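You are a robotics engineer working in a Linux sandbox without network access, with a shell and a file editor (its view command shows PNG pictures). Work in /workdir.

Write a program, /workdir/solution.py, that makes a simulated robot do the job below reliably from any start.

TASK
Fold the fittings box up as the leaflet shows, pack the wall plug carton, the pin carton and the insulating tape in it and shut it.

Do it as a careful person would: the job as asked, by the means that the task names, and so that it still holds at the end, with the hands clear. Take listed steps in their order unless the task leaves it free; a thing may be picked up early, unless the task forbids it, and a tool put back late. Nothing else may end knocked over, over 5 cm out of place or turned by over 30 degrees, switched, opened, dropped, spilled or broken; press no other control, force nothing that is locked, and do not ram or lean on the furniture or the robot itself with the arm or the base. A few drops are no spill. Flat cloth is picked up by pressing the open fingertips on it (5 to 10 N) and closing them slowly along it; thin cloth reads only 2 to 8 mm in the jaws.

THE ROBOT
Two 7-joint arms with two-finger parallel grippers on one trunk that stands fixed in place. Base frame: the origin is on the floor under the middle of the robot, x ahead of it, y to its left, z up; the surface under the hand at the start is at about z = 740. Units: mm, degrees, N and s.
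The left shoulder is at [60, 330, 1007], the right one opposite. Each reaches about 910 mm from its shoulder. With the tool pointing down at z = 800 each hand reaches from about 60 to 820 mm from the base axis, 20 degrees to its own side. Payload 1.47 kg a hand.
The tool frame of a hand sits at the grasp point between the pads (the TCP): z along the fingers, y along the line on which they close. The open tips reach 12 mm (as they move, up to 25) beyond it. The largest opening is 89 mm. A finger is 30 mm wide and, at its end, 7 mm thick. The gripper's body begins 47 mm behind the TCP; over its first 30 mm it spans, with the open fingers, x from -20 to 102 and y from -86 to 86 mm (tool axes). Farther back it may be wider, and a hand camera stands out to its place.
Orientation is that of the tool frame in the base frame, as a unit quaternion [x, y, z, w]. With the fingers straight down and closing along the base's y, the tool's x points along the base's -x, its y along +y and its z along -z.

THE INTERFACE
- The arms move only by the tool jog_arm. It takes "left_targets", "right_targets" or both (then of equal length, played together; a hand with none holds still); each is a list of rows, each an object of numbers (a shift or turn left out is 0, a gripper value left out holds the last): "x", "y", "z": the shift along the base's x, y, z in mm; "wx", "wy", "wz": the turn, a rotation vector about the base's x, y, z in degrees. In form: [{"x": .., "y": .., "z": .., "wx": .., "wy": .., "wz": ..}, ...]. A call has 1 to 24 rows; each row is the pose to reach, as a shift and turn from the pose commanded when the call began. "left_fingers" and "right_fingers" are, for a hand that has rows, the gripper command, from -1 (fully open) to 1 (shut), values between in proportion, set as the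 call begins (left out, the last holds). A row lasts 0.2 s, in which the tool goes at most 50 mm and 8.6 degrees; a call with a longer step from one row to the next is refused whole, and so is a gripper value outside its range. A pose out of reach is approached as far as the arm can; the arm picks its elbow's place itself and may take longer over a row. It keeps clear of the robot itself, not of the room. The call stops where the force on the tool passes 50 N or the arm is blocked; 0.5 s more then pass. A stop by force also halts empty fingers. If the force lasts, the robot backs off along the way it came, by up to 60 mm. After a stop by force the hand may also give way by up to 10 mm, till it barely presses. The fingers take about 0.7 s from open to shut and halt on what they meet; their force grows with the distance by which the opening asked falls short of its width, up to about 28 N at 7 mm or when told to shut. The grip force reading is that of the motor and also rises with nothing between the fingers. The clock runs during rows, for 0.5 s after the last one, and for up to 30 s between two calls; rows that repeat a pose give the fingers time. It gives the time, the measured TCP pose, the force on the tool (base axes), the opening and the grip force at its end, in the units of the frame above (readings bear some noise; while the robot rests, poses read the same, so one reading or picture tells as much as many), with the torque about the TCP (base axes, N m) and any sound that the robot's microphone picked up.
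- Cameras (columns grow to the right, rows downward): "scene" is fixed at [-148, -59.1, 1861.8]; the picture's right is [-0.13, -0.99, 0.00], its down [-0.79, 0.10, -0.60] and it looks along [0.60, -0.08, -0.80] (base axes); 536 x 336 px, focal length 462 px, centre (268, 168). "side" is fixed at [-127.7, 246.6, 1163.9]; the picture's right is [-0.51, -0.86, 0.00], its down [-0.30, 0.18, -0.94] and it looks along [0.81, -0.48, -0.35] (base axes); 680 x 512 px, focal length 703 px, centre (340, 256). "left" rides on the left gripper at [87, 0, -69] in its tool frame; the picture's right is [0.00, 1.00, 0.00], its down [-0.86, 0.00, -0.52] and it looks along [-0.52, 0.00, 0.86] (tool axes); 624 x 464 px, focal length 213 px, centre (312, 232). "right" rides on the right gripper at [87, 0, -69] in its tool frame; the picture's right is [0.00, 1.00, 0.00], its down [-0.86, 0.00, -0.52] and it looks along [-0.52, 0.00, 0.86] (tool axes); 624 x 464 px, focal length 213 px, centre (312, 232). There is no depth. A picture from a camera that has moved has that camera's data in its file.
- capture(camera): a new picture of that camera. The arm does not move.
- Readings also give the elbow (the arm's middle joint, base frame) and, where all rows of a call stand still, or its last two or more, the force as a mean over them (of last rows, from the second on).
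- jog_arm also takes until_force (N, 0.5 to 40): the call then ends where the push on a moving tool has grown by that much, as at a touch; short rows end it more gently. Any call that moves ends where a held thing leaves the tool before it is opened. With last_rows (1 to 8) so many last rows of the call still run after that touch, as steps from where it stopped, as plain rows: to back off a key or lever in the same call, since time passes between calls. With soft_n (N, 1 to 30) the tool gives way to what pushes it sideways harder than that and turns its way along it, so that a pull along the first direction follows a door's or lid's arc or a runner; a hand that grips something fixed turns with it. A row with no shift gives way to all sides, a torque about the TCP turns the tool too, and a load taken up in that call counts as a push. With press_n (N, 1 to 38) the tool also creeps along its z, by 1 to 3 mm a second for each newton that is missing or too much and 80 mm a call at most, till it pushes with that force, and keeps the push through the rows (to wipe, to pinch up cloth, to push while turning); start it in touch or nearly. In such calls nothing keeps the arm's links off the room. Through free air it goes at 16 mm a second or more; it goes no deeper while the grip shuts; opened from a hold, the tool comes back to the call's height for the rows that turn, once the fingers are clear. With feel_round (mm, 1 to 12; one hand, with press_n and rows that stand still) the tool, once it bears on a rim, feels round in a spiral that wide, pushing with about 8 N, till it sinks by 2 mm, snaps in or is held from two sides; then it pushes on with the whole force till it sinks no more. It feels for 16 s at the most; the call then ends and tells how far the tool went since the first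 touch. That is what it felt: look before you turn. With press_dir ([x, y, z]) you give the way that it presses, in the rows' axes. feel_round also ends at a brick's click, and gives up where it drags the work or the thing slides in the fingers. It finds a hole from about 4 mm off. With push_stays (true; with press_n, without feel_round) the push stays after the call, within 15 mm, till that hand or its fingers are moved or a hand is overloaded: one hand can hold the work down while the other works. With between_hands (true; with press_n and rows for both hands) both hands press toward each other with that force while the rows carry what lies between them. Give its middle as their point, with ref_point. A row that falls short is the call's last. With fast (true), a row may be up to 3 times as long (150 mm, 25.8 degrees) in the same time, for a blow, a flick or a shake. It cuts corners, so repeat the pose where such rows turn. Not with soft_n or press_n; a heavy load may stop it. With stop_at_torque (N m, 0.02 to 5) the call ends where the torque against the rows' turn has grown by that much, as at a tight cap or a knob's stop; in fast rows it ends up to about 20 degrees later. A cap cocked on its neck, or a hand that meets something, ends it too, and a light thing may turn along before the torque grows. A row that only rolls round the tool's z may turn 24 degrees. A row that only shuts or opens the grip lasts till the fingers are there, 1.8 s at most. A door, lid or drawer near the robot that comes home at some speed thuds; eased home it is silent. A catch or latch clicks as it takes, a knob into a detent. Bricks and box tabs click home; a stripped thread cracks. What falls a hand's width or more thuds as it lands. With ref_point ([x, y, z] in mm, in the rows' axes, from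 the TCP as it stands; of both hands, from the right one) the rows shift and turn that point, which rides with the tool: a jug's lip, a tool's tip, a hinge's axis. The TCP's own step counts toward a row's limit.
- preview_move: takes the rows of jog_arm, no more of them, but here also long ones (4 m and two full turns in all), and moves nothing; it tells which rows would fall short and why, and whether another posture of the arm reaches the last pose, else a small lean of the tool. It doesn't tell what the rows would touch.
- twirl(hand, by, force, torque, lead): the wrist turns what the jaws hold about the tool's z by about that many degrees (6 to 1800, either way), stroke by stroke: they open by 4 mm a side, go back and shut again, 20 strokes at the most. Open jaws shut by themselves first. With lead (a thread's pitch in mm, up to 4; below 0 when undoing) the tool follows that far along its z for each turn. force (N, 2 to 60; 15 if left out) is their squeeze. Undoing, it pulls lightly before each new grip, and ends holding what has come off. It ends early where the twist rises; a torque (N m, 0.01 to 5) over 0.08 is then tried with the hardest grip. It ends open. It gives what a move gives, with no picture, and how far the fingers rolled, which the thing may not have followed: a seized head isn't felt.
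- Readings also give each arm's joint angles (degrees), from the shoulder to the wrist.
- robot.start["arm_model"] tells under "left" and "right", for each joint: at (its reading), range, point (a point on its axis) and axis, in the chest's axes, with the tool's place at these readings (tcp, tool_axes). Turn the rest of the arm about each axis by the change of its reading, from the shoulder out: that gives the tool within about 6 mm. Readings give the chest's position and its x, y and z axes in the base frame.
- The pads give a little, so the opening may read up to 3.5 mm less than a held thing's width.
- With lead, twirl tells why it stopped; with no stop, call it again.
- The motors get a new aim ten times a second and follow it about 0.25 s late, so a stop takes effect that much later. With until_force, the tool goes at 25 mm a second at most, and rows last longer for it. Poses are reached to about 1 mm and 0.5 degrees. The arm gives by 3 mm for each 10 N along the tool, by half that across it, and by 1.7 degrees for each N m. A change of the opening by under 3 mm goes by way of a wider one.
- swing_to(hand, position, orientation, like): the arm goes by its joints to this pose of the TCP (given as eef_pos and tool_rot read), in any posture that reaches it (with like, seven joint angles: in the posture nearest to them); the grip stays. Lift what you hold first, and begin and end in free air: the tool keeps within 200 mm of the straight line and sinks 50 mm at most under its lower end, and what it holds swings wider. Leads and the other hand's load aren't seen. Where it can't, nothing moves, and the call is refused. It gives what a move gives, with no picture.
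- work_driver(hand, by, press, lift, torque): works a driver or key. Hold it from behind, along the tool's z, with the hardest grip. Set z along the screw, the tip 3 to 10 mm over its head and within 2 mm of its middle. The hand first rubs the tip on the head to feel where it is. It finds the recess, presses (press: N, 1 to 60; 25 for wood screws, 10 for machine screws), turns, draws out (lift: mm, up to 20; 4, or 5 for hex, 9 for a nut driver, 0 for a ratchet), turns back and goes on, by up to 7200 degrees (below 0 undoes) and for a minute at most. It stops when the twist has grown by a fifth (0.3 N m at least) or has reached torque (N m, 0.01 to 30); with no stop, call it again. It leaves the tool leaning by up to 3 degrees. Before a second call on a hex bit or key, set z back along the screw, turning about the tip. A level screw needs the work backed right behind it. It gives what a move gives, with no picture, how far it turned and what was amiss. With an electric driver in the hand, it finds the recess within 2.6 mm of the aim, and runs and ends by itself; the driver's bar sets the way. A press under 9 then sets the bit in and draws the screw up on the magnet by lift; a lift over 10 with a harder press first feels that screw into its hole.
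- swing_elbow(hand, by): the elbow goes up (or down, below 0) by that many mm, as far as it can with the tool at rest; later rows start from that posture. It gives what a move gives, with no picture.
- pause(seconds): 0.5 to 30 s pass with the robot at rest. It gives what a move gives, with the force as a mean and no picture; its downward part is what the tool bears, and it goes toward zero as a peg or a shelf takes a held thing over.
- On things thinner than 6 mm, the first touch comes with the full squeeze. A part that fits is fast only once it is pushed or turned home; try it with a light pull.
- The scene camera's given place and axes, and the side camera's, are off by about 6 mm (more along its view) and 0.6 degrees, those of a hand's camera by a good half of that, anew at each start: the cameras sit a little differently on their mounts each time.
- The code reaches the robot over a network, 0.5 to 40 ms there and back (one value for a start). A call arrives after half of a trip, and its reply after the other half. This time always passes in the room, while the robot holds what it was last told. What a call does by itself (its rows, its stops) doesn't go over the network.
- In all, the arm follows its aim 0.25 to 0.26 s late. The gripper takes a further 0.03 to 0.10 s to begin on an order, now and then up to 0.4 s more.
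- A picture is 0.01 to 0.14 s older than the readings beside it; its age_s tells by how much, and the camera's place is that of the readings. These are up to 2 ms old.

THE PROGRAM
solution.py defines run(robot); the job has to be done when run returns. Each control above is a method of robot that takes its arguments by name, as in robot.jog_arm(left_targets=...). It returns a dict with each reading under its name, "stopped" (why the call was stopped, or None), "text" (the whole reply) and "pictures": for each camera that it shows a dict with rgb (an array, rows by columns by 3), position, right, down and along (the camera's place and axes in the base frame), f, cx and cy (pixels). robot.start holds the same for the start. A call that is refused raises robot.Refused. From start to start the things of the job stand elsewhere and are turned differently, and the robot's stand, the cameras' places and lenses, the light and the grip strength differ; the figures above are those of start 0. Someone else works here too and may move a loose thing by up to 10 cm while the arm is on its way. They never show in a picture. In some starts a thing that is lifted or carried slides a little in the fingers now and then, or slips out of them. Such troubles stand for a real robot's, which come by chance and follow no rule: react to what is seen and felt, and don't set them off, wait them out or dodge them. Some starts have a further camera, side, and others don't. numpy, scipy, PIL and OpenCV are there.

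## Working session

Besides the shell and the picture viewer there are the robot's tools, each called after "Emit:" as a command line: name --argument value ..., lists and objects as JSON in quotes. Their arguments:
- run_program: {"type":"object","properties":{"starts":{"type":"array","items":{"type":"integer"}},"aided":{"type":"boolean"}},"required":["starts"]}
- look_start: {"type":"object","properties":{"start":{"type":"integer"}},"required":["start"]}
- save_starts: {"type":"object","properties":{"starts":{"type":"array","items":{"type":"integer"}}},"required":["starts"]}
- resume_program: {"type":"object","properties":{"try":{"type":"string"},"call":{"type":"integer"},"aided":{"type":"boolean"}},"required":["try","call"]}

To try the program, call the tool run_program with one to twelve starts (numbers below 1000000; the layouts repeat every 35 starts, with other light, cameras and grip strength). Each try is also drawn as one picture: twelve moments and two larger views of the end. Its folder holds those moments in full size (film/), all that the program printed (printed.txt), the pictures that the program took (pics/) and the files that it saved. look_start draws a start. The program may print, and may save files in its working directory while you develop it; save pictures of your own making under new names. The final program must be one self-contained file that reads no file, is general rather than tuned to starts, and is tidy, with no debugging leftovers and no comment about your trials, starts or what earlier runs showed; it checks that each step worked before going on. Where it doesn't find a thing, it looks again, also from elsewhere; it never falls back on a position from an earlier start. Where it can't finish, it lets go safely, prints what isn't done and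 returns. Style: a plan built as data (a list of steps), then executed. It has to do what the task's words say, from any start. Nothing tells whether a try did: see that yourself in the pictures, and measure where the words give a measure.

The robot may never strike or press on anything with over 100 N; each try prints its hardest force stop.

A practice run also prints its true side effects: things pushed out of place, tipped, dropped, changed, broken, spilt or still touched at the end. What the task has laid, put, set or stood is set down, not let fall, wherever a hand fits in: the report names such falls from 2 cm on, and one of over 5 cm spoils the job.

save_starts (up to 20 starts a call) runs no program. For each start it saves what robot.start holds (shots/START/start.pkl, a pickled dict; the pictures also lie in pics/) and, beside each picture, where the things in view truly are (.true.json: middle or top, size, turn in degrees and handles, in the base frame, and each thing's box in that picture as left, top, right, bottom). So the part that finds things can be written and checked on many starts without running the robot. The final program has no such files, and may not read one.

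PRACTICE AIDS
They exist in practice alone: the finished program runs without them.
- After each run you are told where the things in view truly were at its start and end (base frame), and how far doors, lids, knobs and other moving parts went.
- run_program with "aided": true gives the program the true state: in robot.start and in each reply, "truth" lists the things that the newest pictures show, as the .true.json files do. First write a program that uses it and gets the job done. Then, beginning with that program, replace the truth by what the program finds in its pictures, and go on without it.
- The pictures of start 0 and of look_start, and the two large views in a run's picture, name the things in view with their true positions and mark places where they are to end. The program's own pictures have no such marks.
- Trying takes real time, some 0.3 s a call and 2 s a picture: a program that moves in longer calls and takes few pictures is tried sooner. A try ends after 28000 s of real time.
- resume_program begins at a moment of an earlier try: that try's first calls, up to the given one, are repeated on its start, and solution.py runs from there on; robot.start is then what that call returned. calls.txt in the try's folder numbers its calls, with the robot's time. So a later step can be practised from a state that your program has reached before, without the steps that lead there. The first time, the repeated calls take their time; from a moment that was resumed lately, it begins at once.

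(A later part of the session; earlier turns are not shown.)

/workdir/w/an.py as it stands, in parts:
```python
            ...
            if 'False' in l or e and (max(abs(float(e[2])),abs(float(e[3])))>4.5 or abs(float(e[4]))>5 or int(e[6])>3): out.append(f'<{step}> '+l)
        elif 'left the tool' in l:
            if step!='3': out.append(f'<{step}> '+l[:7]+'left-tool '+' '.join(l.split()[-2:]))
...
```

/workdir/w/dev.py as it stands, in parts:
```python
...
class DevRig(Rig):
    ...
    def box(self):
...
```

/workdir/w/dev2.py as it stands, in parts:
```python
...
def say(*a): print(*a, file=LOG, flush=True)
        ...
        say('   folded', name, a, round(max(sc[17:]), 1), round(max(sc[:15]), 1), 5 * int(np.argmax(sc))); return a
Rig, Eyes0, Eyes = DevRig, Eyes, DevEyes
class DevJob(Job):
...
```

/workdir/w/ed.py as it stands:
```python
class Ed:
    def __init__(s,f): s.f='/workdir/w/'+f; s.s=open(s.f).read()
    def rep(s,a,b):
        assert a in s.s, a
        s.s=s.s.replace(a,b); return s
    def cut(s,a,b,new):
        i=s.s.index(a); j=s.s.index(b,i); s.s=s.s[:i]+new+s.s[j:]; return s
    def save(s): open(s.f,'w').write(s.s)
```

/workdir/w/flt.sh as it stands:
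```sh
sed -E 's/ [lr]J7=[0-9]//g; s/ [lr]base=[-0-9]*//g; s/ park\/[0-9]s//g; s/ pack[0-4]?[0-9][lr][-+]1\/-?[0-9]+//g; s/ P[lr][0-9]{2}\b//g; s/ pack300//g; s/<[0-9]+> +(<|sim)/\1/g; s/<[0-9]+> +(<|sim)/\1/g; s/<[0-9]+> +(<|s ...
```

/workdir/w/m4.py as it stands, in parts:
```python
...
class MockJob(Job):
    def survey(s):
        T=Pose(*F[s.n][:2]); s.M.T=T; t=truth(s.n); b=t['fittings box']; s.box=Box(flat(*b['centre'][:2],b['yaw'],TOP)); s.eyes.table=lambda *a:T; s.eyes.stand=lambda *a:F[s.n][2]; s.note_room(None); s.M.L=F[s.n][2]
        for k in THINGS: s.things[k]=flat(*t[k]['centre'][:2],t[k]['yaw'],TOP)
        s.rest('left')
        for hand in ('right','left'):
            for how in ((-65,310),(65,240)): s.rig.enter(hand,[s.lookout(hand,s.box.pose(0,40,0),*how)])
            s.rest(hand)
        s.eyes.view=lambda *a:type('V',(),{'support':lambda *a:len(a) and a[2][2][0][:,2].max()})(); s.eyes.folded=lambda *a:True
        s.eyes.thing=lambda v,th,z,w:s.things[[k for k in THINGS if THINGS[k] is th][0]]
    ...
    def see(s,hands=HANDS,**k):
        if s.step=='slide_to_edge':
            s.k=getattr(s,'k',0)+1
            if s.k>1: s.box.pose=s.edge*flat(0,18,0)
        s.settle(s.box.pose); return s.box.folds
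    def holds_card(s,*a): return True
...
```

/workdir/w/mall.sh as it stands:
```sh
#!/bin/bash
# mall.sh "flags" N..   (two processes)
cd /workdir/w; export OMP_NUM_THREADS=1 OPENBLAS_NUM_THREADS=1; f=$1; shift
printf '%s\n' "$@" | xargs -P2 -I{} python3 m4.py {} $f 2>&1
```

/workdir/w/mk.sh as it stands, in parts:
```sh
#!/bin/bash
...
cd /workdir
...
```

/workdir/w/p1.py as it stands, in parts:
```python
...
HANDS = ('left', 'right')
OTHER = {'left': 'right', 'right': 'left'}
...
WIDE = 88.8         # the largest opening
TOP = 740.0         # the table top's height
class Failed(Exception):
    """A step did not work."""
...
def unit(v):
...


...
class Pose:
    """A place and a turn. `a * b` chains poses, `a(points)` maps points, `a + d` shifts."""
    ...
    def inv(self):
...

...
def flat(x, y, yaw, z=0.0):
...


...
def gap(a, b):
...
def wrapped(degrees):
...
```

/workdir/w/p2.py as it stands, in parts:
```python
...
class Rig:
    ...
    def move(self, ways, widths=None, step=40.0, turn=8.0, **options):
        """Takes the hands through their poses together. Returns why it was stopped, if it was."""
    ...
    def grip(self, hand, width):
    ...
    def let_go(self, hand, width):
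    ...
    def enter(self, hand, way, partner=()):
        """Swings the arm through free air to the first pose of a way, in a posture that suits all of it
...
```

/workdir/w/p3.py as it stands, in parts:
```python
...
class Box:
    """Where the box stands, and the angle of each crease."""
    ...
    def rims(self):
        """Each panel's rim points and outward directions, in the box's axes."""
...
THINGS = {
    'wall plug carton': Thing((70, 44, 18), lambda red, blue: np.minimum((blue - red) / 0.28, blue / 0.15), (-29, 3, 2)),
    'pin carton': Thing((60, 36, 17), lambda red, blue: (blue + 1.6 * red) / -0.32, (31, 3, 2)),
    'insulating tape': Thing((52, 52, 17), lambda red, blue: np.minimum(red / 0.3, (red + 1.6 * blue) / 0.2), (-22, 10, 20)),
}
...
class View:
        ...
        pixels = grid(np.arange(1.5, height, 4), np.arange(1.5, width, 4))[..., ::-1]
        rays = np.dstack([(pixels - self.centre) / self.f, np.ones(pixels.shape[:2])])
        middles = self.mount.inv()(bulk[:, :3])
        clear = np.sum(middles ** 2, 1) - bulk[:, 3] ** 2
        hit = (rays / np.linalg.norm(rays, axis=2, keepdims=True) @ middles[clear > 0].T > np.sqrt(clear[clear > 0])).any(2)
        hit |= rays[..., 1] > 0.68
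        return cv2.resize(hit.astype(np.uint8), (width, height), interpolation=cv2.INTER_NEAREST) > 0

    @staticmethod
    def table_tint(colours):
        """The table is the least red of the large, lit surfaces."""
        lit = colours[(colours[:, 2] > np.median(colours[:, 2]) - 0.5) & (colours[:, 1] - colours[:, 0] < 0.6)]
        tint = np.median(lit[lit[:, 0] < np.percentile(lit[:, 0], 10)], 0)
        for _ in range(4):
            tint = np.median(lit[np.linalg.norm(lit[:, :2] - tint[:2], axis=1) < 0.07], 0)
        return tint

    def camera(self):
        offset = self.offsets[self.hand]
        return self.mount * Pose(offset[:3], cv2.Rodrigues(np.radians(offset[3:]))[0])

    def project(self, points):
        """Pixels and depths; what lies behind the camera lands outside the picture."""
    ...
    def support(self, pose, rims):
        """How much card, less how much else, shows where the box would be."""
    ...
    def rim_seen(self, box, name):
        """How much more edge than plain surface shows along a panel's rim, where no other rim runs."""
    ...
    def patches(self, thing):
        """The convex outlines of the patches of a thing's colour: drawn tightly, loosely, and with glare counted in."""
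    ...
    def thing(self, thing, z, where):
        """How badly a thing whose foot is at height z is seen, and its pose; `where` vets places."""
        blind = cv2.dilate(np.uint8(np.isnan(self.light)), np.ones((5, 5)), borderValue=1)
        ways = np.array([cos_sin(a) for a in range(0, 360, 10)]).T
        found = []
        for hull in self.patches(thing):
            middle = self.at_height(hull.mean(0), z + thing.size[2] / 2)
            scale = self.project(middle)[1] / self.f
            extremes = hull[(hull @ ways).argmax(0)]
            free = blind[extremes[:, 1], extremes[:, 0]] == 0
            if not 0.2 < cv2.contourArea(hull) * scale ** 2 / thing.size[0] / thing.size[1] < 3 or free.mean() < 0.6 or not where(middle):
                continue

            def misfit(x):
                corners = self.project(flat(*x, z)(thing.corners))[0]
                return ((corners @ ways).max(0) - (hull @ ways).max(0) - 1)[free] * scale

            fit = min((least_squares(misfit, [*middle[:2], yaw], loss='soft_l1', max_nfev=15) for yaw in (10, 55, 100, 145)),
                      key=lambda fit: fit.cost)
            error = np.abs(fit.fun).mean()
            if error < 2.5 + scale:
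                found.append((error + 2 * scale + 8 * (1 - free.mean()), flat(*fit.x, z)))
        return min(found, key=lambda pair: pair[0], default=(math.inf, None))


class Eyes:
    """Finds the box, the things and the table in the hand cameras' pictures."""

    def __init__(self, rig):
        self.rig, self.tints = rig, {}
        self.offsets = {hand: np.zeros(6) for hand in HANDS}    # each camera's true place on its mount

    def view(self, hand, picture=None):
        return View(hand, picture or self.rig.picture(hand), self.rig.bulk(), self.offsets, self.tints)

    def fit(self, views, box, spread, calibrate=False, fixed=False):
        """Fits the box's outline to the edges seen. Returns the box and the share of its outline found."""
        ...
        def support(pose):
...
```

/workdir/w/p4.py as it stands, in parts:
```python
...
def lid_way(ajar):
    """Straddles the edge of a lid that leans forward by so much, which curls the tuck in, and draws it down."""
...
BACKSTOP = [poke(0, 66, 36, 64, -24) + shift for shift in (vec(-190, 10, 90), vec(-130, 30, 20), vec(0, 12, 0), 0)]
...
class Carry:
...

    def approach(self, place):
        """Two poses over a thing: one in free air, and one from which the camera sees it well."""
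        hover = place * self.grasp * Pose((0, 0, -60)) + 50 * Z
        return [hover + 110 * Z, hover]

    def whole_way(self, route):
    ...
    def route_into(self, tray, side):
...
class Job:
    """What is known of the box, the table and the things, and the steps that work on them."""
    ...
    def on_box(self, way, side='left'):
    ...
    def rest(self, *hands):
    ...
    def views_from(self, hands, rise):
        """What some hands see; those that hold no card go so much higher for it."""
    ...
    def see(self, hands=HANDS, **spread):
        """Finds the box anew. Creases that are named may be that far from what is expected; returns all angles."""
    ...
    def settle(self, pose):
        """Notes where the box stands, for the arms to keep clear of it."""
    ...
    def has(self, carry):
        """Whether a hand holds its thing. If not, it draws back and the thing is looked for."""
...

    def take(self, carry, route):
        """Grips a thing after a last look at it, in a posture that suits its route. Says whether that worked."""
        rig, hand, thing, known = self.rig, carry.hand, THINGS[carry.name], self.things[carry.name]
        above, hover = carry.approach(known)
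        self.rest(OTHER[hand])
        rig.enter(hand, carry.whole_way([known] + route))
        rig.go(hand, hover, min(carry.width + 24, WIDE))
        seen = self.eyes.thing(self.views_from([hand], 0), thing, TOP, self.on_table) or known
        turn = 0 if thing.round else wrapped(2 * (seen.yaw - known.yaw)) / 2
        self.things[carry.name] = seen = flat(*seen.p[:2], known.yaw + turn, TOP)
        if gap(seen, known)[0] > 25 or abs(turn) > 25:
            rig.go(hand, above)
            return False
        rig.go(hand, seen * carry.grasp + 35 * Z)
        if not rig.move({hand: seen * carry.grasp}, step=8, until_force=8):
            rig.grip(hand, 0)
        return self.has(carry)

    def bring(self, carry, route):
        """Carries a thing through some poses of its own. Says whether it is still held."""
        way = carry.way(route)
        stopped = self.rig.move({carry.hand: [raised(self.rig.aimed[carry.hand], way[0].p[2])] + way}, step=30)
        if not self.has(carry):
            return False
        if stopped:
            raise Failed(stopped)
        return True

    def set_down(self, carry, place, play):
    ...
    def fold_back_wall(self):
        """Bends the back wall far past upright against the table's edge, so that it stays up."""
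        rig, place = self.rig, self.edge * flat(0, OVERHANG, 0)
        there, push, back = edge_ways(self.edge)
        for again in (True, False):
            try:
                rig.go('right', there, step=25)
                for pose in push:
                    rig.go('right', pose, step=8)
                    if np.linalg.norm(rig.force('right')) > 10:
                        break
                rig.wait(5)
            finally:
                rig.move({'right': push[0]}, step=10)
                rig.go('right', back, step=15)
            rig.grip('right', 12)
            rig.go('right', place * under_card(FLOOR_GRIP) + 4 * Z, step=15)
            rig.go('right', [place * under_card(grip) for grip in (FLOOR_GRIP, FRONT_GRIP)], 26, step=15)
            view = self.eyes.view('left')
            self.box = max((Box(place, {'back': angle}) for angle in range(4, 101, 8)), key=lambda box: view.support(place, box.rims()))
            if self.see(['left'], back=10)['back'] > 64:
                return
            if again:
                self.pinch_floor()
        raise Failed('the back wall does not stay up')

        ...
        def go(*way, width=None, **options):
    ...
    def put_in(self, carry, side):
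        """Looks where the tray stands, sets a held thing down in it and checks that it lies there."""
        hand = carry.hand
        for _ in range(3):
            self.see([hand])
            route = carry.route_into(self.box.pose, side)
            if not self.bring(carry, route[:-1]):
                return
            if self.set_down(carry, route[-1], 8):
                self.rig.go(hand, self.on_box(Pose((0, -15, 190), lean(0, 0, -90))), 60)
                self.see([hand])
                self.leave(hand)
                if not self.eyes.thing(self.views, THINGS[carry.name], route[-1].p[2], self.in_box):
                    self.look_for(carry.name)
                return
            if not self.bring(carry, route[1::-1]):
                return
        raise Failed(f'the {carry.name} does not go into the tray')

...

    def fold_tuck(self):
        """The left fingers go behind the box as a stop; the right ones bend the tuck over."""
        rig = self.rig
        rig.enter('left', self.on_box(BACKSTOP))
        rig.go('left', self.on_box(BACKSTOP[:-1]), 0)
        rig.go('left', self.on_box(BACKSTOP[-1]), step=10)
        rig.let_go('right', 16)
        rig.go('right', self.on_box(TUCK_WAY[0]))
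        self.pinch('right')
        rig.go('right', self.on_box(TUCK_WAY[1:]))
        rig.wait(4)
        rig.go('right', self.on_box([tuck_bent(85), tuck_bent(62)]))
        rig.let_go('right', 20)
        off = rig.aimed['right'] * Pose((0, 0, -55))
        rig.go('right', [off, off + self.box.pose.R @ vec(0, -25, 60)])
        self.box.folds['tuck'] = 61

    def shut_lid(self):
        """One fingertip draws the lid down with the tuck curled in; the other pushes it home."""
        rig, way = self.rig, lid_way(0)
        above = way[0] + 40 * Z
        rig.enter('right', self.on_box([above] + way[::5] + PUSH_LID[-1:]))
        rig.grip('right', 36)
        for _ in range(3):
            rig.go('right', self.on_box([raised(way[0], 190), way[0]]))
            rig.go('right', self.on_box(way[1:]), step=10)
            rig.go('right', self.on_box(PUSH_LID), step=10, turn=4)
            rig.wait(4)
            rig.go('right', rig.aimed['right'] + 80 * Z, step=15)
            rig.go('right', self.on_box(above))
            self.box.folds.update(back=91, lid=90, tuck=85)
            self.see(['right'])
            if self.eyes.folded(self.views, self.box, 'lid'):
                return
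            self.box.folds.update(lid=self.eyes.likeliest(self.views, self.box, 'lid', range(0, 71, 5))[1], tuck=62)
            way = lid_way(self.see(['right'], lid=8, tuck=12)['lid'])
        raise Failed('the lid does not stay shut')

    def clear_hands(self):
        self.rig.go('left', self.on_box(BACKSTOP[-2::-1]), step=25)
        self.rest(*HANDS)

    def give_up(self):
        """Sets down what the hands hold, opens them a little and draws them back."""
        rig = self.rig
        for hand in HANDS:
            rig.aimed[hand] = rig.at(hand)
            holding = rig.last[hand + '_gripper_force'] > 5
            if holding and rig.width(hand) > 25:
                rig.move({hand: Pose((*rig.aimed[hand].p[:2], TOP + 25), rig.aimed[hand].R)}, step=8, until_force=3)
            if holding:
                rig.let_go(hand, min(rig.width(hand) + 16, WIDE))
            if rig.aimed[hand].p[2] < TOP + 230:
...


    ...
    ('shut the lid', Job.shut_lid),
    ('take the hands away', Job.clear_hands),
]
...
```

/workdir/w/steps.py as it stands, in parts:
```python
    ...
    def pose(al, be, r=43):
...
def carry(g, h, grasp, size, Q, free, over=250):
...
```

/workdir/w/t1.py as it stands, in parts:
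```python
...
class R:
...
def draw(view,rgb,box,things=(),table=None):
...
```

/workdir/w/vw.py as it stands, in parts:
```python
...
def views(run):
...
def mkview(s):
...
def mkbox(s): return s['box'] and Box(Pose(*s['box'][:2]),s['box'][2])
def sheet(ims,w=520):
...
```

```bash
cd /workdir/w; export OMP_NUM_THREADS=1; python3 - <<'E'
from ed import Ed
e=Ed('p3.py')
e.rep("""        return min(found, key=lambda pair: pair[0], default=(math.inf, None))

""","""        return min(found, key=lambda pair: pair[0], default=(math.inf, None))

    def shift_of(self, thing, place, way):
        \"\"\"How far along a way a thing between the fingers is from its place, to judge by its end toward the camera.\"\"\"
        column, row = self.project(place(0, 0, thing.size[2]))[0]
        hulls = [hull for hull in self.patches(thing) if hull[:, 0].min() < column < hull[:, 0].max()
                 and hull[:, 1].max() > row - 50 and cv2.contourArea(hull) > 700]
        if not hulls:
            return 0.0
        shifts = np.arange(-50, 50.1)
        tops = self.project(place(thing.corners) + shifts[:, None, None] * way)[0][..., 1].min(1)
        return shifts[np.abs(tops - np.median([hull[:, 1].min() for hull in hulls])).argmin()]

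""")
e.rep("""    @staticmethod
    def from_above(""","""    @staticmethod
    def fullest(views, box, name, angles):
        \"\"\"The angle of a crease at which the box would cover most card and least else.\"\"\"
        return max(angles, key=lambda angle: sum(view.support(box.pose, Box(box.pose, box.folds | {name: angle}).rims()) for view in views))

    @staticmethod
    def from_above(""")
e.save()
e=Ed('p4.py')
e.rep("""    def approach(self, place):""","""    def lengthways(self, place):
        \"\"\"The level direction in which the fingers do not centre the thing.\"\"\"
        return unit((place * self.grasp).R[:, 0] * (1, 1, 0))

    def approach(self, place):""")
e.cut("    def take(self, carry, route):","    def bring(",'''    def take(self, carry, route):
        """Grips a thing by its middle after a last look at it, in a posture that suits its route. Says whether that worked."""
        rig, hand, thing, known = self.rig, carry.hand, THINGS[carry.name], self.things[carry.name]
        wide = min(carry.width + 24, WIDE)
        self.rest(OTHER[hand])
        rig.enter(hand, carry.whole_way([known] + route))
        for again in (True, False):
            above, hover = carry.approach(known)
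            rig.go(hand, hover, wide)
            seen = self.eyes.thing(self.views_from([hand], 0), thing, TOP, self.on_table) or known
            turn = 0 if thing.round else wrapped(2 * (seen.yaw - known.yaw)) / 2
            self.things[carry.name] = seen = flat(*seen.p[:2], known.yaw + turn, TOP)
            if gap(seen, known)[0] > 25 or abs(turn) > 25:
                rig.go(hand, above)
                return False
            rig.go(hand, seen * carry.grasp + 35 * Z)
            if not rig.move({hand: seen * carry.grasp}, step=8, until_force=8):
                rig.grip(hand, 0)
            if not self.has(carry):
                return False
            shift = self.eyes.view(hand).shift_of(thing, seen, carry.lengthways(seen))
            if abs(shift) < 8 or not again:
                return True
            known = seen + shift * carry.lengthways(seen)
            rig.let_go(hand, wide)
            rig.go(hand, rig.aimed[hand] + 35 * Z)

''')
e.rep("""            self.see([hand])
            route = carry.route_into(self.box.pose, side)
""","""            self.see([hand])
            place = self.rig.aimed[hand] * carry.grasp.inv()
            shift = np.clip(self.views[0].shift_of(THINGS[carry.name], place, carry.lengthways(place)), -15, 15)
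            if abs(shift) > 5:
                carry.grasp += -shift * carry.lengthways(Pose())
            route = carry.route_into(self.box.pose, side)
""")
e.rep("""            view = self.eyes.view('left')
            self.box = max((Box(place, {'back': angle}) for angle in range(4, 101, 8)), key=lambda box: view.support(place, box.rims()))
""","""            self.box = Box(place, {'back': self.eyes.fullest([self.eyes.view('left')], Box(place), 'back', range(4, 101, 8))})
""")
e.rep("""        rig.enter('left', self.on_box(BACKSTOP))
        rig.go('left', self.on_box(BACKSTOP[:-1]), 0)
        rig.go('left', self.on_box(BACKSTOP[-1]), step=10)
""","""        rig.enter('left', self.on_box(BACKSTOP))
        self.back_up()
""")
e.rep("""    def fold_tuck(self):
        \"\"\"The left fingers go behind the box as a stop; the right ones bend the tuck over.\"\"\"
""","""    def back_up(self):
        \"\"\"Puts the left fingers behind the box as a stop.\"\"\"
        self.rig.go('left', self.on_box(BACKSTOP[:-1]), 0)
        self.rig.go('left', self.on_box(BACKSTOP[-1]), step=10)

    def fold_tuck(self):
        \"\"\"The right hand, which holds the lid, bends the tuck over.\"\"\"
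""")
e.cut("            self.box.folds.update(back=91, lid=90, tuck=85)","    def give_up(",'''            rig.go('left', self.on_box(BACKSTOP[-2::-1]), step=25)
            self.box.folds.update(back=91, lid=90, tuck=85)
            self.see()
            angle = self.eyes.fullest(self.views[:1], self.box, 'lid', range(90, -1, -5))
            if angle > 80:
                return
            self.box.folds.update(lid=angle, tuck=62)
            way = lid_way(self.see(lid=8, tuck=12)['lid'])
            self.back_up()
        raise Failed('the lid does not stay shut')

''')
e.rep("('take the hands away', Job.clear_hands)","('take the hands away', Job.rest, *HANDS)")
e.save()
e=Ed('dev2.py')
e.rep("Rig, Eyes0, Eyes = DevRig, Eyes, DevEyes","""    def fullest(self, views, box, name, angles):
        a = super().fullest(views, box, name, angles)
        if name == 'lid': say('   fullest', a, [round(views[0].support(box.pose, Box(box.pose, box.folds | {name: x}).rims())) for x in (90, 85, 80, 70, 60, 45, 30)])
        return a
class DevView(View):
    def shift_of(self, thing, place, way):
        s = super().shift_of(thing, place, way); name = [k for k in THINGS if THINGS[k] is thing][0]; t = JOB[0].rig.T.get(name)
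        if t: d = t['centre'] - place(0, 0, thing.size[2] / 2); say(f"   shift [{JOB[0].rig.n}] {name[:4]} seen {s:.0f} true {d @ way:.0f} dz {d[2]:.0f} tilt {t['tilt']}")
        return s
Rig, Eyes0, Eyes, View = DevRig, Eyes, DevEyes, DevView""")
e.save()
e=Ed('an.py')
e.rep("        elif 'left the tool' in l:","""        elif l.startswith('shift'):
            w=l.split()
            if max(abs(float(w[4])),abs(float(w[6])),abs(float(w[8])))>3 or int(w[10])>4: out.append(f'<{step}> '+l)
        elif 'left the tool' in l:""").save()
e=Ed('m4.py')
e.rep("{'support':lambda *a:len(a) and a[2][2][0][:,2].max()})()","{'shift_of':lambda *a:0})(); s.eyes.fullest=lambda v,b,n,a:90 if n=='lid' else 76")
e.rep("s.settle(s.box.pose); return s.box.folds","s.views=[s.eyes.view()]*2; s.settle(s.box.pose); return s.box.folds").save()
E
grep -n "__iadd__\|grasp +=" p?.py; ./mall.sh "" 0 2 | sh flt.sh; cd ..; w/mk.sh 22 050_start65 15
```

```text
p4.py:768:                carry.grasp += -shift * carry.lengthways(Pose())
#0 W 457,-110,-74 C 442,-95,-74 e440 [18, 24, 9] <2> [pin r55 w60 606,245>265,285] <4> [wal l0 w44 96,297>65,385] [ins l0 w52 149,203>45,465] sim 415 cpu 28
#2 W 535,25,-91 C 535,25,-91 e280 [50, 12, 121] <4> park/12s [ins l25 w52 69,195>45,225] <5> Pr165 <10> Pr117 <15> [wal l42 w70 133,312>105,105] <16> [pin r42 w36 585,317>585,205] <21> Pr132 sim 409 cpu 36
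050_start65 call 185
```

Emit:
resume_program --try "050_start65" --call 185 --aided true

```text
start 65: the program ran to its end; ended at 663 s after 204 calls; force stops 0; side effects: none; picture: runs/051_start65/film.png
truly, at the start (base frame, mm): fittings box middle [560.0, -182.0, 741.0], turned -74.0 degrees; wall plug carton middle [382.0, -13.0, 749.0], turned 59.0 degrees; fittings box inside top [564.0, -181.0, 742.0], turned -74.0 degrees; pin carton middle [869.0, -318.0, 748.0], turned -129.0 degrees; insulating tape middle [530.0, 0.0, 750.0], turned -37.0 degrees; fittings box front wall middle [489.0, -203.0, 741.0], turned to -0.0 degrees (shut 90.0, open 0.0); fittings box right front ear middle [518.0, -298.0, 741.0], turned to -0.0 degrees (shut 90.0, open 0.0); fittings box left front ear middle [463.0, -107.0, 741.0], turned to -0.0 degrees (shut 90.0, open 0.0); fittings box left inner wall middle [515.0, -26.0, 741.0], turned to -0.0 degrees (shut 90.0, open 0.0); fittings box right outer wall middle [590.0, -285.0, 741.0], turned to -0.0 degrees (shut 90.0, open 0.0); fittings box left wall top middle [523.0, -52.0, 741.0], turned to -0.0 degrees (shut 90.0, open 0.0); fittings box left outer wall middle [530.0, -79.0, 741.0], turned to -0.0 degrees (shut 90.0, open 0.0); fittings box right wall top middle [598.0, -312.0, 741.0], turned to -0.0 degrees (shut 90.0, open 0.0); fittings box right inner wall middle [605.0, -339.0, 741.0], turned to -0.0 degrees (shut 90.0, open 0.0); fittings box back wall middle [632.0, -161.0, 741.0], turned to 0.0 degrees (shut 90.0, open 0.0); fittings box right back ear middle [658.0, -257.0, 741.0], turned to 0.0 degrees (shut 90.0, open 0.0)
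truly, at the end (base frame, mm): fittings box middle [467.0, -124.0, 741.0], turned -70.0 degrees; wall plug carton middle [455.0, -95.0, 751.0], turned -159.0 degrees; fittings box inside top [471.0, -123.0, 742.0], turned -70.0 degrees; pin carton middle [476.0, -156.0, 750.0], turned -160.0 degrees; insulating tape middle [462.0, -100.0, 768.0], turned 116.0 degrees; fittings box back wall middle [512.0, -108.0, 767.0], turned to 91.5 degrees (shut 90.0, open 0.0); fittings box left back ear middle [465.0, -41.0, 765.0], turned to 89.4 degrees (shut 90.0, open 0.0); fittings box lid middle [467.0, -124.0, 791.0], turned to 91.0 degrees (shut 90.0, open 0.0); fittings box left lid wing middle [442.0, -58.0, 772.0], turned to 94.2 degrees (shut 90.0, open 0.0); fittings box left inner wall middle [441.0, -53.0, 767.0], turned to 85.9 degrees (shut 90.0, open 0.0); fittings box left wall top middle [440.0, -50.0, 793.0], turned to 93.3 degrees (shut 90.0, open 0.0); fittings box left outer wall middle [439.0, -48.0, 767.0], turned to 89.5 degrees (shut 90.0, open 0.0); fittings box right back ear middle [520.0, -188.0, 765.0], turned to 89.4 degrees (shut 90.0, open 0.0); fittings box right lid wing middle [492.0, -191.0, 772.0], turned to 95.6 degrees (shut 90.0, open 0.0); fittings box left front ear middle [412.0, -61.0, 767.0], turned to 89.4 degrees (shut 90.0, open 0.0); fittings box right inner wall middle [494.0, -195.0, 767.0], turned to 85.2 degrees (shut 90.0, open 0.0)
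truly, parts that move: fittings box front wall turns from 90 (shut) to 0 (open) degrees: -0 at the start, -0.5 to 89.5 on the way, 84.6 at the end; fittings box right front ear turns from 90 (shut) to 0 (open) degrees: -0 at the start, -0 to 161.3 on the way, 89.4 at the end; fittings box left front ear turns from 90 (shut) to 0 (open) degrees: -0 at the start, -0 to 164.4 on the way, 89.4 at the end; fittings box left inner wall turns from 90 (shut) to 0 (open) degrees: -0 at the start, -0 to 106.4 on the way, 85.9 at the end; fittings box right outer wall turns from 90 (shut) to 0 (open) degrees: -0 at the start, -1.7 to 90.7 on the way, 89.4 at the end; fittings box left wall top turns from 90 (shut) to 0 (open) degrees: -0 at the start, -0 to 99.3 on the way, 93.3 at the end; fittings box left outer wall turns from 90 (shut) to 0 (open) degrees: -0 at the start, -0 to 91.9 on the way, 89.5 at the end; fittings box right wall top turns from 90 (shut) to 0 (open) degrees: -0 at the start, -0.1 to 102.8 on the way, 94 at the end
FAILED 21 shut the lid [389]: the lid does not stay shut
```

```bash
cd /workdir/w; cut -c1-150 ../runs/051_start65/log.txt | grep -v "^   see" ; N=$(python3 vw.py 051_start65); echo $N
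```

```text
== 15 pack the wall plug carton [185] t=317 real=0 BW=86? FW=85? | [-1  0  1] 0 tilt 0
   shift [195] wall seen -28 true -32 dz 0 tilt 0
   shift [204] wall seen 0 true -1 dz 0 tilt 0
   take [204] left tilt 10 0 [ 45. 405.] True 43.3 wall [-0.8  0.2] -0 z9 t0
   shift [207] wall seen 1 true -2 dz 0 tilt 0
   set_down [212] [164. 112.] True wall [-1.5 -1.4] -0 z11 t0
== 16 pack the pin carton [216] t=363 real=71 BW=86 FW=85 | [1 1 1] 0 tilt 0
   look_for [230] pin carton True pin  [2.  0.3] 1 z8 t0
   take [230] right tilt 55 -30 [615. 253.] False 0.1 pin  [2.  0.3] 1 z8 t0
   shift [238] pin  seen 0 true -0 dz 0 tilt 0
   take [238] right tilt 55 -15 [616. 262.] True 39.8 pin  [ 1.8 -2.3] 5 z9 t0
   set_down [243] [505. 145.] True pin  [ 0.7 -1.8] 6 z8 t0
   shift [253] pin  seen 1 true 1 dz 0 tilt 0
   take [253] right tilt 10 180 [505. 145.] True 36.2 pin  [1.  0.8] -0 z9 t0
   shift [256] pin  seen 0 true 2 dz 0 tilt 0
   set_down [261] [223.  87.] True pin  [0.3 2.5] -0 z10 t0
== 17 pack the insulating tape [265] t=446 real=190 BW=86 FW=85 | [ 0 -1  1] 0 tilt 0
   shift [274] insu seen -12 true -0 dz 0 tilt 0
   shift [283] insu seen -12 true -0 dz 0 tilt 0
   take [283] left tilt 10 45 [185. 305.] True 51.7 insu [-0.3  0.2] 0 z9 t0
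   shift [286] insu seen 2 true -2 dz -0 tilt 0
   set_down [291] [176. 116.] True insu [0.1 0.3] 0 z28 t0
== 18 fold the right wing in [295] t=489 real=251 BW=86 FW=85 | [1 1 1] 0 tilt 0
   folded right wing True 5.8 1.7 95
== 19 fold the left wing in [314] t=524 real=325 BW=86? FW=85? RLG=96 | [ 2 -1  1] 0 tilt 0
   folded left wing True 6.8 1.8 90
== 20 fold the tuck [330] t=556 real=391 BW=86 FW=85? LLG=94 L=4 RLG=96 | [ 0 -1  1] -1 tilt 0
== 21 shut the lid [341] t=581 real=461 BW=86 FW=85? LLG=94 RLG=96 TF=61 | [ 0 -2  1] 0 tilt 0
   fullest 15 [1414, 1427, 1458, 1507, 1602, 1699, 1790]
   fullest 15 [1384, 1398, 1427, 1487, 1568, 1660, 1760]
   fullest 15 [1393, 1410, 1446, 1505, 1597, 1685, 1770]
FAILED the lid does not stay shut [ 20  41   7 106  90  53 128] [ -3   8  31 105  -4  69  98] BW=92 FW=85? LLG=94 L=91 RLG=96 TF=88? | [ 0 -2  1] -1 t
191l 195l 200l 204l 207l 215l 221r 229r 234r 238r 249r 253r 256r 264r 270l 274l 279l 283l 286l 294l 301l 302r 310l 311r 320l 321r 329l 330r 353l 354r 356l 357r 368l 369r 371l 372r 383l 384r 386l 387r
```

```bash
cd /workdir/w; python3 vw.py 051_start65 353,354,274,371
```

```text
(no output)
```

View /workdir/w/a.png

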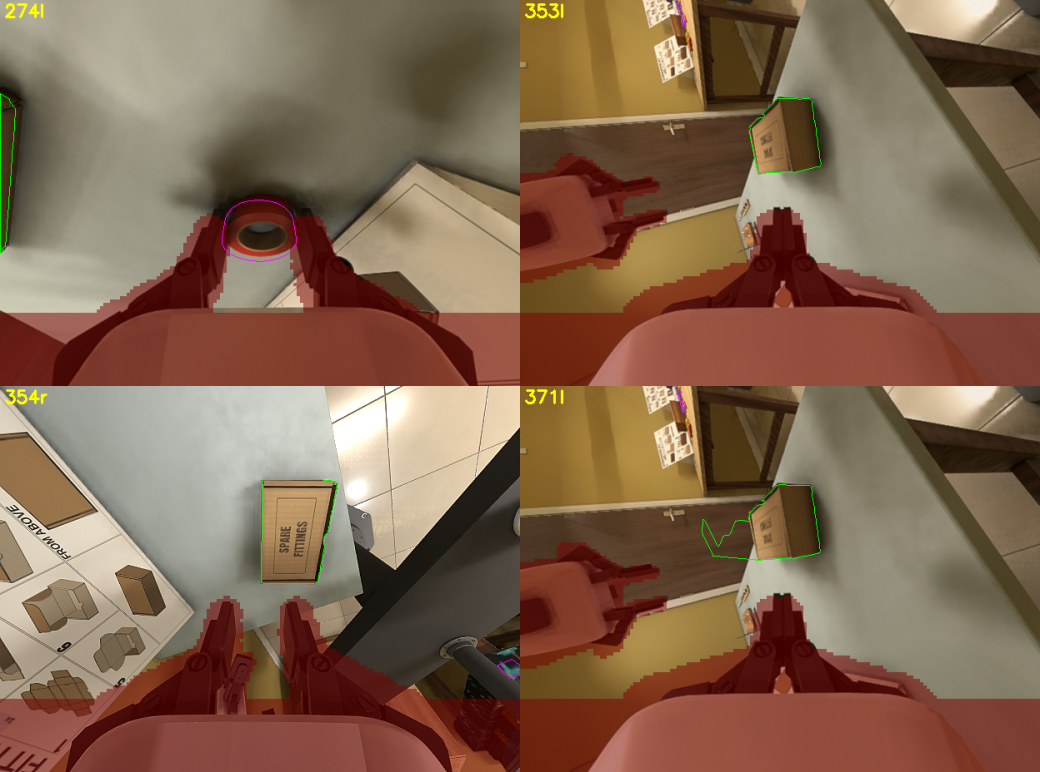

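```bash
cd /workdir/w; export OMP_NUM_THREADS=1; cat > t10.py <<'E'
exec(open('/workdir/w/vw.py').read().split("if __name__=='__main__':\n    V=views")[0])
ims=[]
for d in sys.argv[1:]:
  for s in views(d):
    if not s['box'] or s['box'][2]['lid']<10 or s['hand']!='right': continue
    v=mkview(s); box=mkbox(s); t=s['T']['lid']; box.folds.update(tuck=85)
    b=Eyes(None); b.offsets=s['offsets']; box.folds['lid']=90; f,sh=b.fit([v],box,{'others':4}); box.pose=f.pose
    sc=[round(v.support(box.pose,Box(box.pose,box.folds|{'lid':a,'tuck':62 if a<76 else 85}).rims())) for a in (90,85,80,70,60,50,40,30,15,0)]
    print(d,s['n'],round(t['now']),t['t']==s['now'],round(sh,2),sc, box.pose.inv()(s['pic']['position']).round())
    if t['now']<80 and len(ims)<2: ims.append(draw(v,s['rgb'],box))
if ims: sheet(ims)
E
python3 t10.py $(ls ../runs | grep -E "^0(4[4-9]|5)")
```

```text
046_start3 304 42 True 0.6 [2522, 2522, 2542, 3128, 3392, 3553, 3476, 3222, 2616, 2166] [ 88.  51. 320.]
046_start3 312 52 True 0.68 [2532, 2532, 2553, 3154, 3405, 3476, 3361, 3108, 2536, 2201] [ 90.  56. 319.]
046_start3 320 52 True 0.66 [2539, 2539, 2555, 3157, 3405, 3468, 3344, 3081, 2521, 2221] [ 89.  58. 320.]
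046_start5 345 41 True 0.61 [2466, 2466, 2482, 3045, 3305, 3458, 3354, 3115, 2531, 2129] [ 87.  52. 320.]
046_start5 353 52 True 0.68 [2458, 2458, 2478, 3042, 3264, 3319, 3198, 2967, 2412, 2117] [ 86.  58. 320.]
046_start5 361 53 True 0.66 [2479, 2479, 2489, 3069, 3292, 3321, 3198, 2957, 2395, 2150] [ 88.  57. 319.]
048_start5 346 91 True 0.87 [2336, 2334, 2326, 1789, 1512, 1279, 1163, 1200, 1664, 2107] [ 86.  49. 322.]
049_start0 318 91 True 0.88 [2331, 2329, 2320, 1770, 1484, 1253, 1126, 1161, 1631, 2118] [ 86.  50. 321.]
049_start26 344 91 True 0.84 [2304, 2301, 2292, 1769, 1515, 1307, 1189, 1246, 1686, 2105] [ 86.  50. 322.]
049_start8 330 91 True 0.92 [2312, 2309, 2300, 1745, 1476, 1246, 1126, 1186, 1660, 2097] [ 87.  49. 320.]
050_start17 316 91 True 0.78 [2210, 2208, 2200, 1677, 1422, 1217, 1135, 1203, 1660, 2018] [ 87.  48. 322.]
050_start37 314 91 True 0.81 [2207, 2207, 2195, 1683, 1428, 1229, 1124, 1190, 1629, 2042] [ 91.  49. 325.]
050_start42 368 91 True 0.86 [2416, 2412, 2401, 1858, 1582, 1355, 1230, 1279, 1752, 2207] [ 87.  49. 322.]
050_start56 320 91 True 0.89 [2248, 2247, 2238, 1915, 1829, 1781, 1780, 1811, 1869, 2056] [ 87.  46. 321.]
050_start60 347 91 True 0.91 [2241, 2238, 2234, 1693, 1436, 1230, 1137, 1203, 1689, 2022] [ 89.  47. 322.]
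051_start65 354 91 True 0.85 [2235, 2232, 2220, 1714, 1453, 1258, 1159, 1203, 1602, 1897] [ 88.  52. 322.]
051_start65 357 91 True 0.89 [2260, 2258, 2249, 1740, 1487, 1282, 1184, 1232, 1624, 1923] [ 88.  51. 322.]
051_start65 369 91 True 0.88 [2244, 2242, 2230, 1723, 1464, 1247, 1150, 1186, 1577, 1895] [ 87.  52. 321.]
051_start65 372 91 True 0.88 [2241, 2239, 2228, 1717, 1461, 1245, 1139, 1174, 1568, 1884] [ 87.  52. 321.]
051_start65 384 91 True 0.88 [2244, 2242, 2231, 1714, 1459, 1247, 1145, 1194, 1571, 1898] [ 88.  53. 322.]
051_start65 387 91 True 0.88 [2233, 2231, 2218, 1706, 1450, 1241, 1137, 1183, 1561, 1886] [ 88.  53. 322.]
```

```bash
cd /workdir/w; export OMP_NUM_THREADS=1; python3 - <<'E'
from ed import Ed
e=Ed('p3.py')
e.rep("is from its place, to judge by its end toward the camera.","is at least from its place, to judge by both its ends.")
e.rep("""        tops = self.project(place(thing.corners) + shifts[:, None, None] * way)[0][..., 1].min(1)
        return shifts[np.abs(tops - np.median([hull[:, 1].min() for hull in hulls])).argmin()]
""","""        rows = self.project(place(thing.corners) + shifts[:, None, None] * way)[0][..., 1]
        misses = [end(rows, 1) - np.median([end(hull[:, 1]) for hull in hulls]) for end in (np.min, np.max)]
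        return np.median([0, *shifts[np.abs(misses).argmin(1)]])
""")
e.cut("    @staticmethod\n    def fullest(","    @staticmethod\n    def from_above(",'''    @staticmethod
    def fullest(view, box, guesses):
        """The support for the best of some guesses at the box's creases, and the box so folded."""
        boxes = [Box(box.pose, box.folds | guess) for guess in guesses]
        return max(((view.support(box.pose, box.rims()), box) for box in boxes), key=lambda pair: pair[0])

''')
e.rep('''    @staticmethod
    def likeliest(views, box, name, angles):
        """How well a panel's rim shows at the best of some angles of its crease, and that angle."""
        return max((sum(view.rim_seen(Box(box.pose, box.folds | {name: angle}), name) for view in views), angle) for angle in angles)

    def folded(self, views, box, name):
        """Whether a panel looks folded square, rather than standing farther open."""
        return self.likeliest(views, box, name, range(85, 111, 5))[0] + 2 > self.likeliest(views, box, name, range(0, 71, 5))[0]
''','''    @staticmethod
    def folded(views, box, name):
        """Whether a panel looks folded square, rather than standing farther open."""
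        def clearest(angles):
            return max(sum(view.rim_seen(Box(box.pose, box.folds | {name: angle}), name) for view in views) for angle in angles)

        return clearest(range(85, 111, 5)) + 2 > clearest(range(0, 71, 5))
''')
e.save()
e=Ed('p4.py')
e.rep("""            self.box = Box(place, {'back': self.eyes.fullest([self.eyes.view('left')], Box(place), 'back', range(4, 101, 8))})
""","""            self.box = self.eyes.fullest(self.eyes.view('left'), Box(place), [{'back': angle} for angle in range(4, 101, 8)])[1]
""")
e.rep("""        rig.enter('left', self.on_box(BACKSTOP))
        self.back_up()
""","""        rig.enter('left', self.on_box(BACKSTOP))
        rig.go('left', self.on_box(BACKSTOP[:-1]), 0)
        rig.go('left', self.on_box(BACKSTOP[-1]), step=10)
""")
e.rep("""    def back_up(self):
        \"\"\"Puts the left fingers behind the box as a stop.\"\"\"
        self.rig.go('left', self.on_box(BACKSTOP[:-1]), 0)
        self.rig.go('left', self.on_box(BACKSTOP[-1]), step=10)

    def fold_tuck(self):
        \"\"\"The right hand, which holds the lid, bends the tuck over.\"\"\"
""","""    def fold_tuck(self):
        \"\"\"The left fingers go behind the box as a stop; the right ones bend the tuck over.\"\"\"
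""")
e.cut("            rig.go('left', self.on_box(BACKSTOP[-2::-1]), step=25)","    def give_up(",'''            self.box.folds.update(back=91, lid=90, tuck=85)
            lid = self.see(['right'], lid=8)['lid']
            shut = self.eyes.fullest(self.views[0], self.box, [{}])[0]
            ajar, box = self.eyes.fullest(self.views[0], self.box, [{'lid': angle, 'tuck': 62} for angle in range(0, 71, 5)])
            if ajar > 1.15 * shut:
                self.box = box
                lid = self.see(['right'], lid=8, tuck=12)['lid']
            elif lid > 82:
                return
            way = lid_way(min(lid, 65))
        raise Failed('the lid does not stay shut')

    def clear_hands(self):
        self.rig.go('left', self.on_box(BACKSTOP[-2::-1]), step=25)
        self.rest(*HANDS)

''')
e.rep("('take the hands away', Job.rest, *HANDS)","('take the hands away', Job.clear_hands)")
e.save()
e=Ed('dev2.py')
e.cut("    def fullest(self","class DevView","""    def fullest(self, view, box, guesses):
        a = super().fullest(view, box, guesses)
        if box.folds['lid']: say('   fullest', round(a[0]), a[1].folds['lid'])
        return a
""").save()
e=Ed('m4.py')
e.rep("s.eyes.fullest=lambda v,b,n,a:90 if n=='lid' else 76","s.eyes.fullest=lambda v,b,g:(0,Box(b.pose,b.folds|({} if b.folds['lid'] else {'back':76})))").save()
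e=Ed('an.py')
e.rep("        elif l.startswith('shift'):","""        elif l.startswith('fullest'): out.append(l.split()[1])
        elif l.startswith('shift'):""").save()
e=Ed('t10.py')
e.rep("{'others':4}","{'others':4,'lid':8}").rep("sc, box.pose.inv()(s['pic']['position']).round()","round(f.folds['lid']),sc[0],max(sc[3:])").save()
E
python3 t10.py $(ls ../runs | grep -E "^0(4[4-9]|5)") | cut -d' ' -f3,6- | tr '\n' '|'; cat > t11.py <<'E'
exec(open('/workdir/w/vw.py').read().split("if __name__=='__main__':\n    V=views")[0])
for d in sys.argv[1:]:
  out=[]
  for s in views(d):
    for k,th in THINGS.items():
        t=s['T'].get(k)
        if not t or t['t']!=s['now'] or np.linalg.norm(np.array(t['centre'])-s['pic']['position'])>150: continue
        v=mkview(s); P=flat(*t['centre'][:2],t['yaw'],t['centre'][2]-th.size[2]/2); way=unit(-v.mount.R[:,1]*(1,1,0)); way=unit(np.cross(v.mount.R[:,0],Z))*np.sign(np.cross(v.mount.R[:,0],Z)@(v.mount.p-P.p))
        out.append(f"{s['n']}{k[0]} "+','.join(f"{v.shift_of(th,P+-x*way,way):.0f}" for x in (-20,0,20)))
  print(d,*out,sep=' | ')
E
echo; python3 t11.py 051_start65 050_start42 050_start60 050_start17 050_start56
```

```text
42 90 2524 3555|52 90 2532 3476|52 90 2539 3468|41 90 2466 3458|52 90 2458 3319|53 90 2479 3321|91 79 2336 2106|91 87 2330 2117|91 79 2299 2100|91 79 2309 2097|91 88 2209 2015|91 81 2206 2044|91 80 2419 2213|91 79 2250 2060|91 79 2244 2025|91 83 2232 1895|91 81 2252 1915|91 82 2243 1891|91 82 2237 1878|91 82 2242 1895|91 82 2232 1883|
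051_start65 | 204w -15,1,21 | 207w -14,2,22 | 238p -21,-1,17 | 253p -18,0,20 | 256p -20,0,19 | 274i -16,0,9 | 283i -15,0,9 | 286i -17,3,23
050_start42 | 221w -15,1,21 | 282p -17,0,20 | 302i -18,2,22
050_start60 | 228w -14,2,22 | 261p -15,2,22 | 281i -15,3,23
050_start17 | 196w -19,0,20 | 230p -19,0,19 | 250i -19,0,20
050_start56 | 200w -16,1,21 | 234p -17,0,20 | 254i -19,0,20
```

```bash
cd /workdir/w; export OMP_NUM_THREADS=1; python3 - <<'E'
from ed import Ed
e=Ed('p4.py')
e.cut("            lid = self.see(['right'], lid=8)['lid']","        raise Failed('the lid does not stay shut')","""            self.see(['right'])
            ajar, box = self.eyes.fullest(self.views[0], self.box, [{'lid': angle, 'tuck': 62} for angle in range(0, 71, 5)])
            if ajar < 1.15 * self.views[0].support(self.box.pose, self.box.rims()):
                return
            self.box = box
            way = lid_way(self.see(['right'], lid=8, tuck=12)['lid'])
""").save()
Ed('m4.py').rep("{'shift_of':lambda *a:0}","{'shift_of':lambda *a:0,'support':lambda *a:1}").save()
E
./mall.sh "" 1 | sh flt.sh
cd ..; w/mk.sh
```

```text
#1 W 473,-78,-74 C 488,-78,-74 e360 [22, 12, 10] <4> [ins l0 w52 115,277>85,345] [wal l0 w44 96,162>185,285] <15> edge16 <16> [pin r55 w36 581,254>505,105] edge22 edge22 <17> edge16 sim 411 cpu 23
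```

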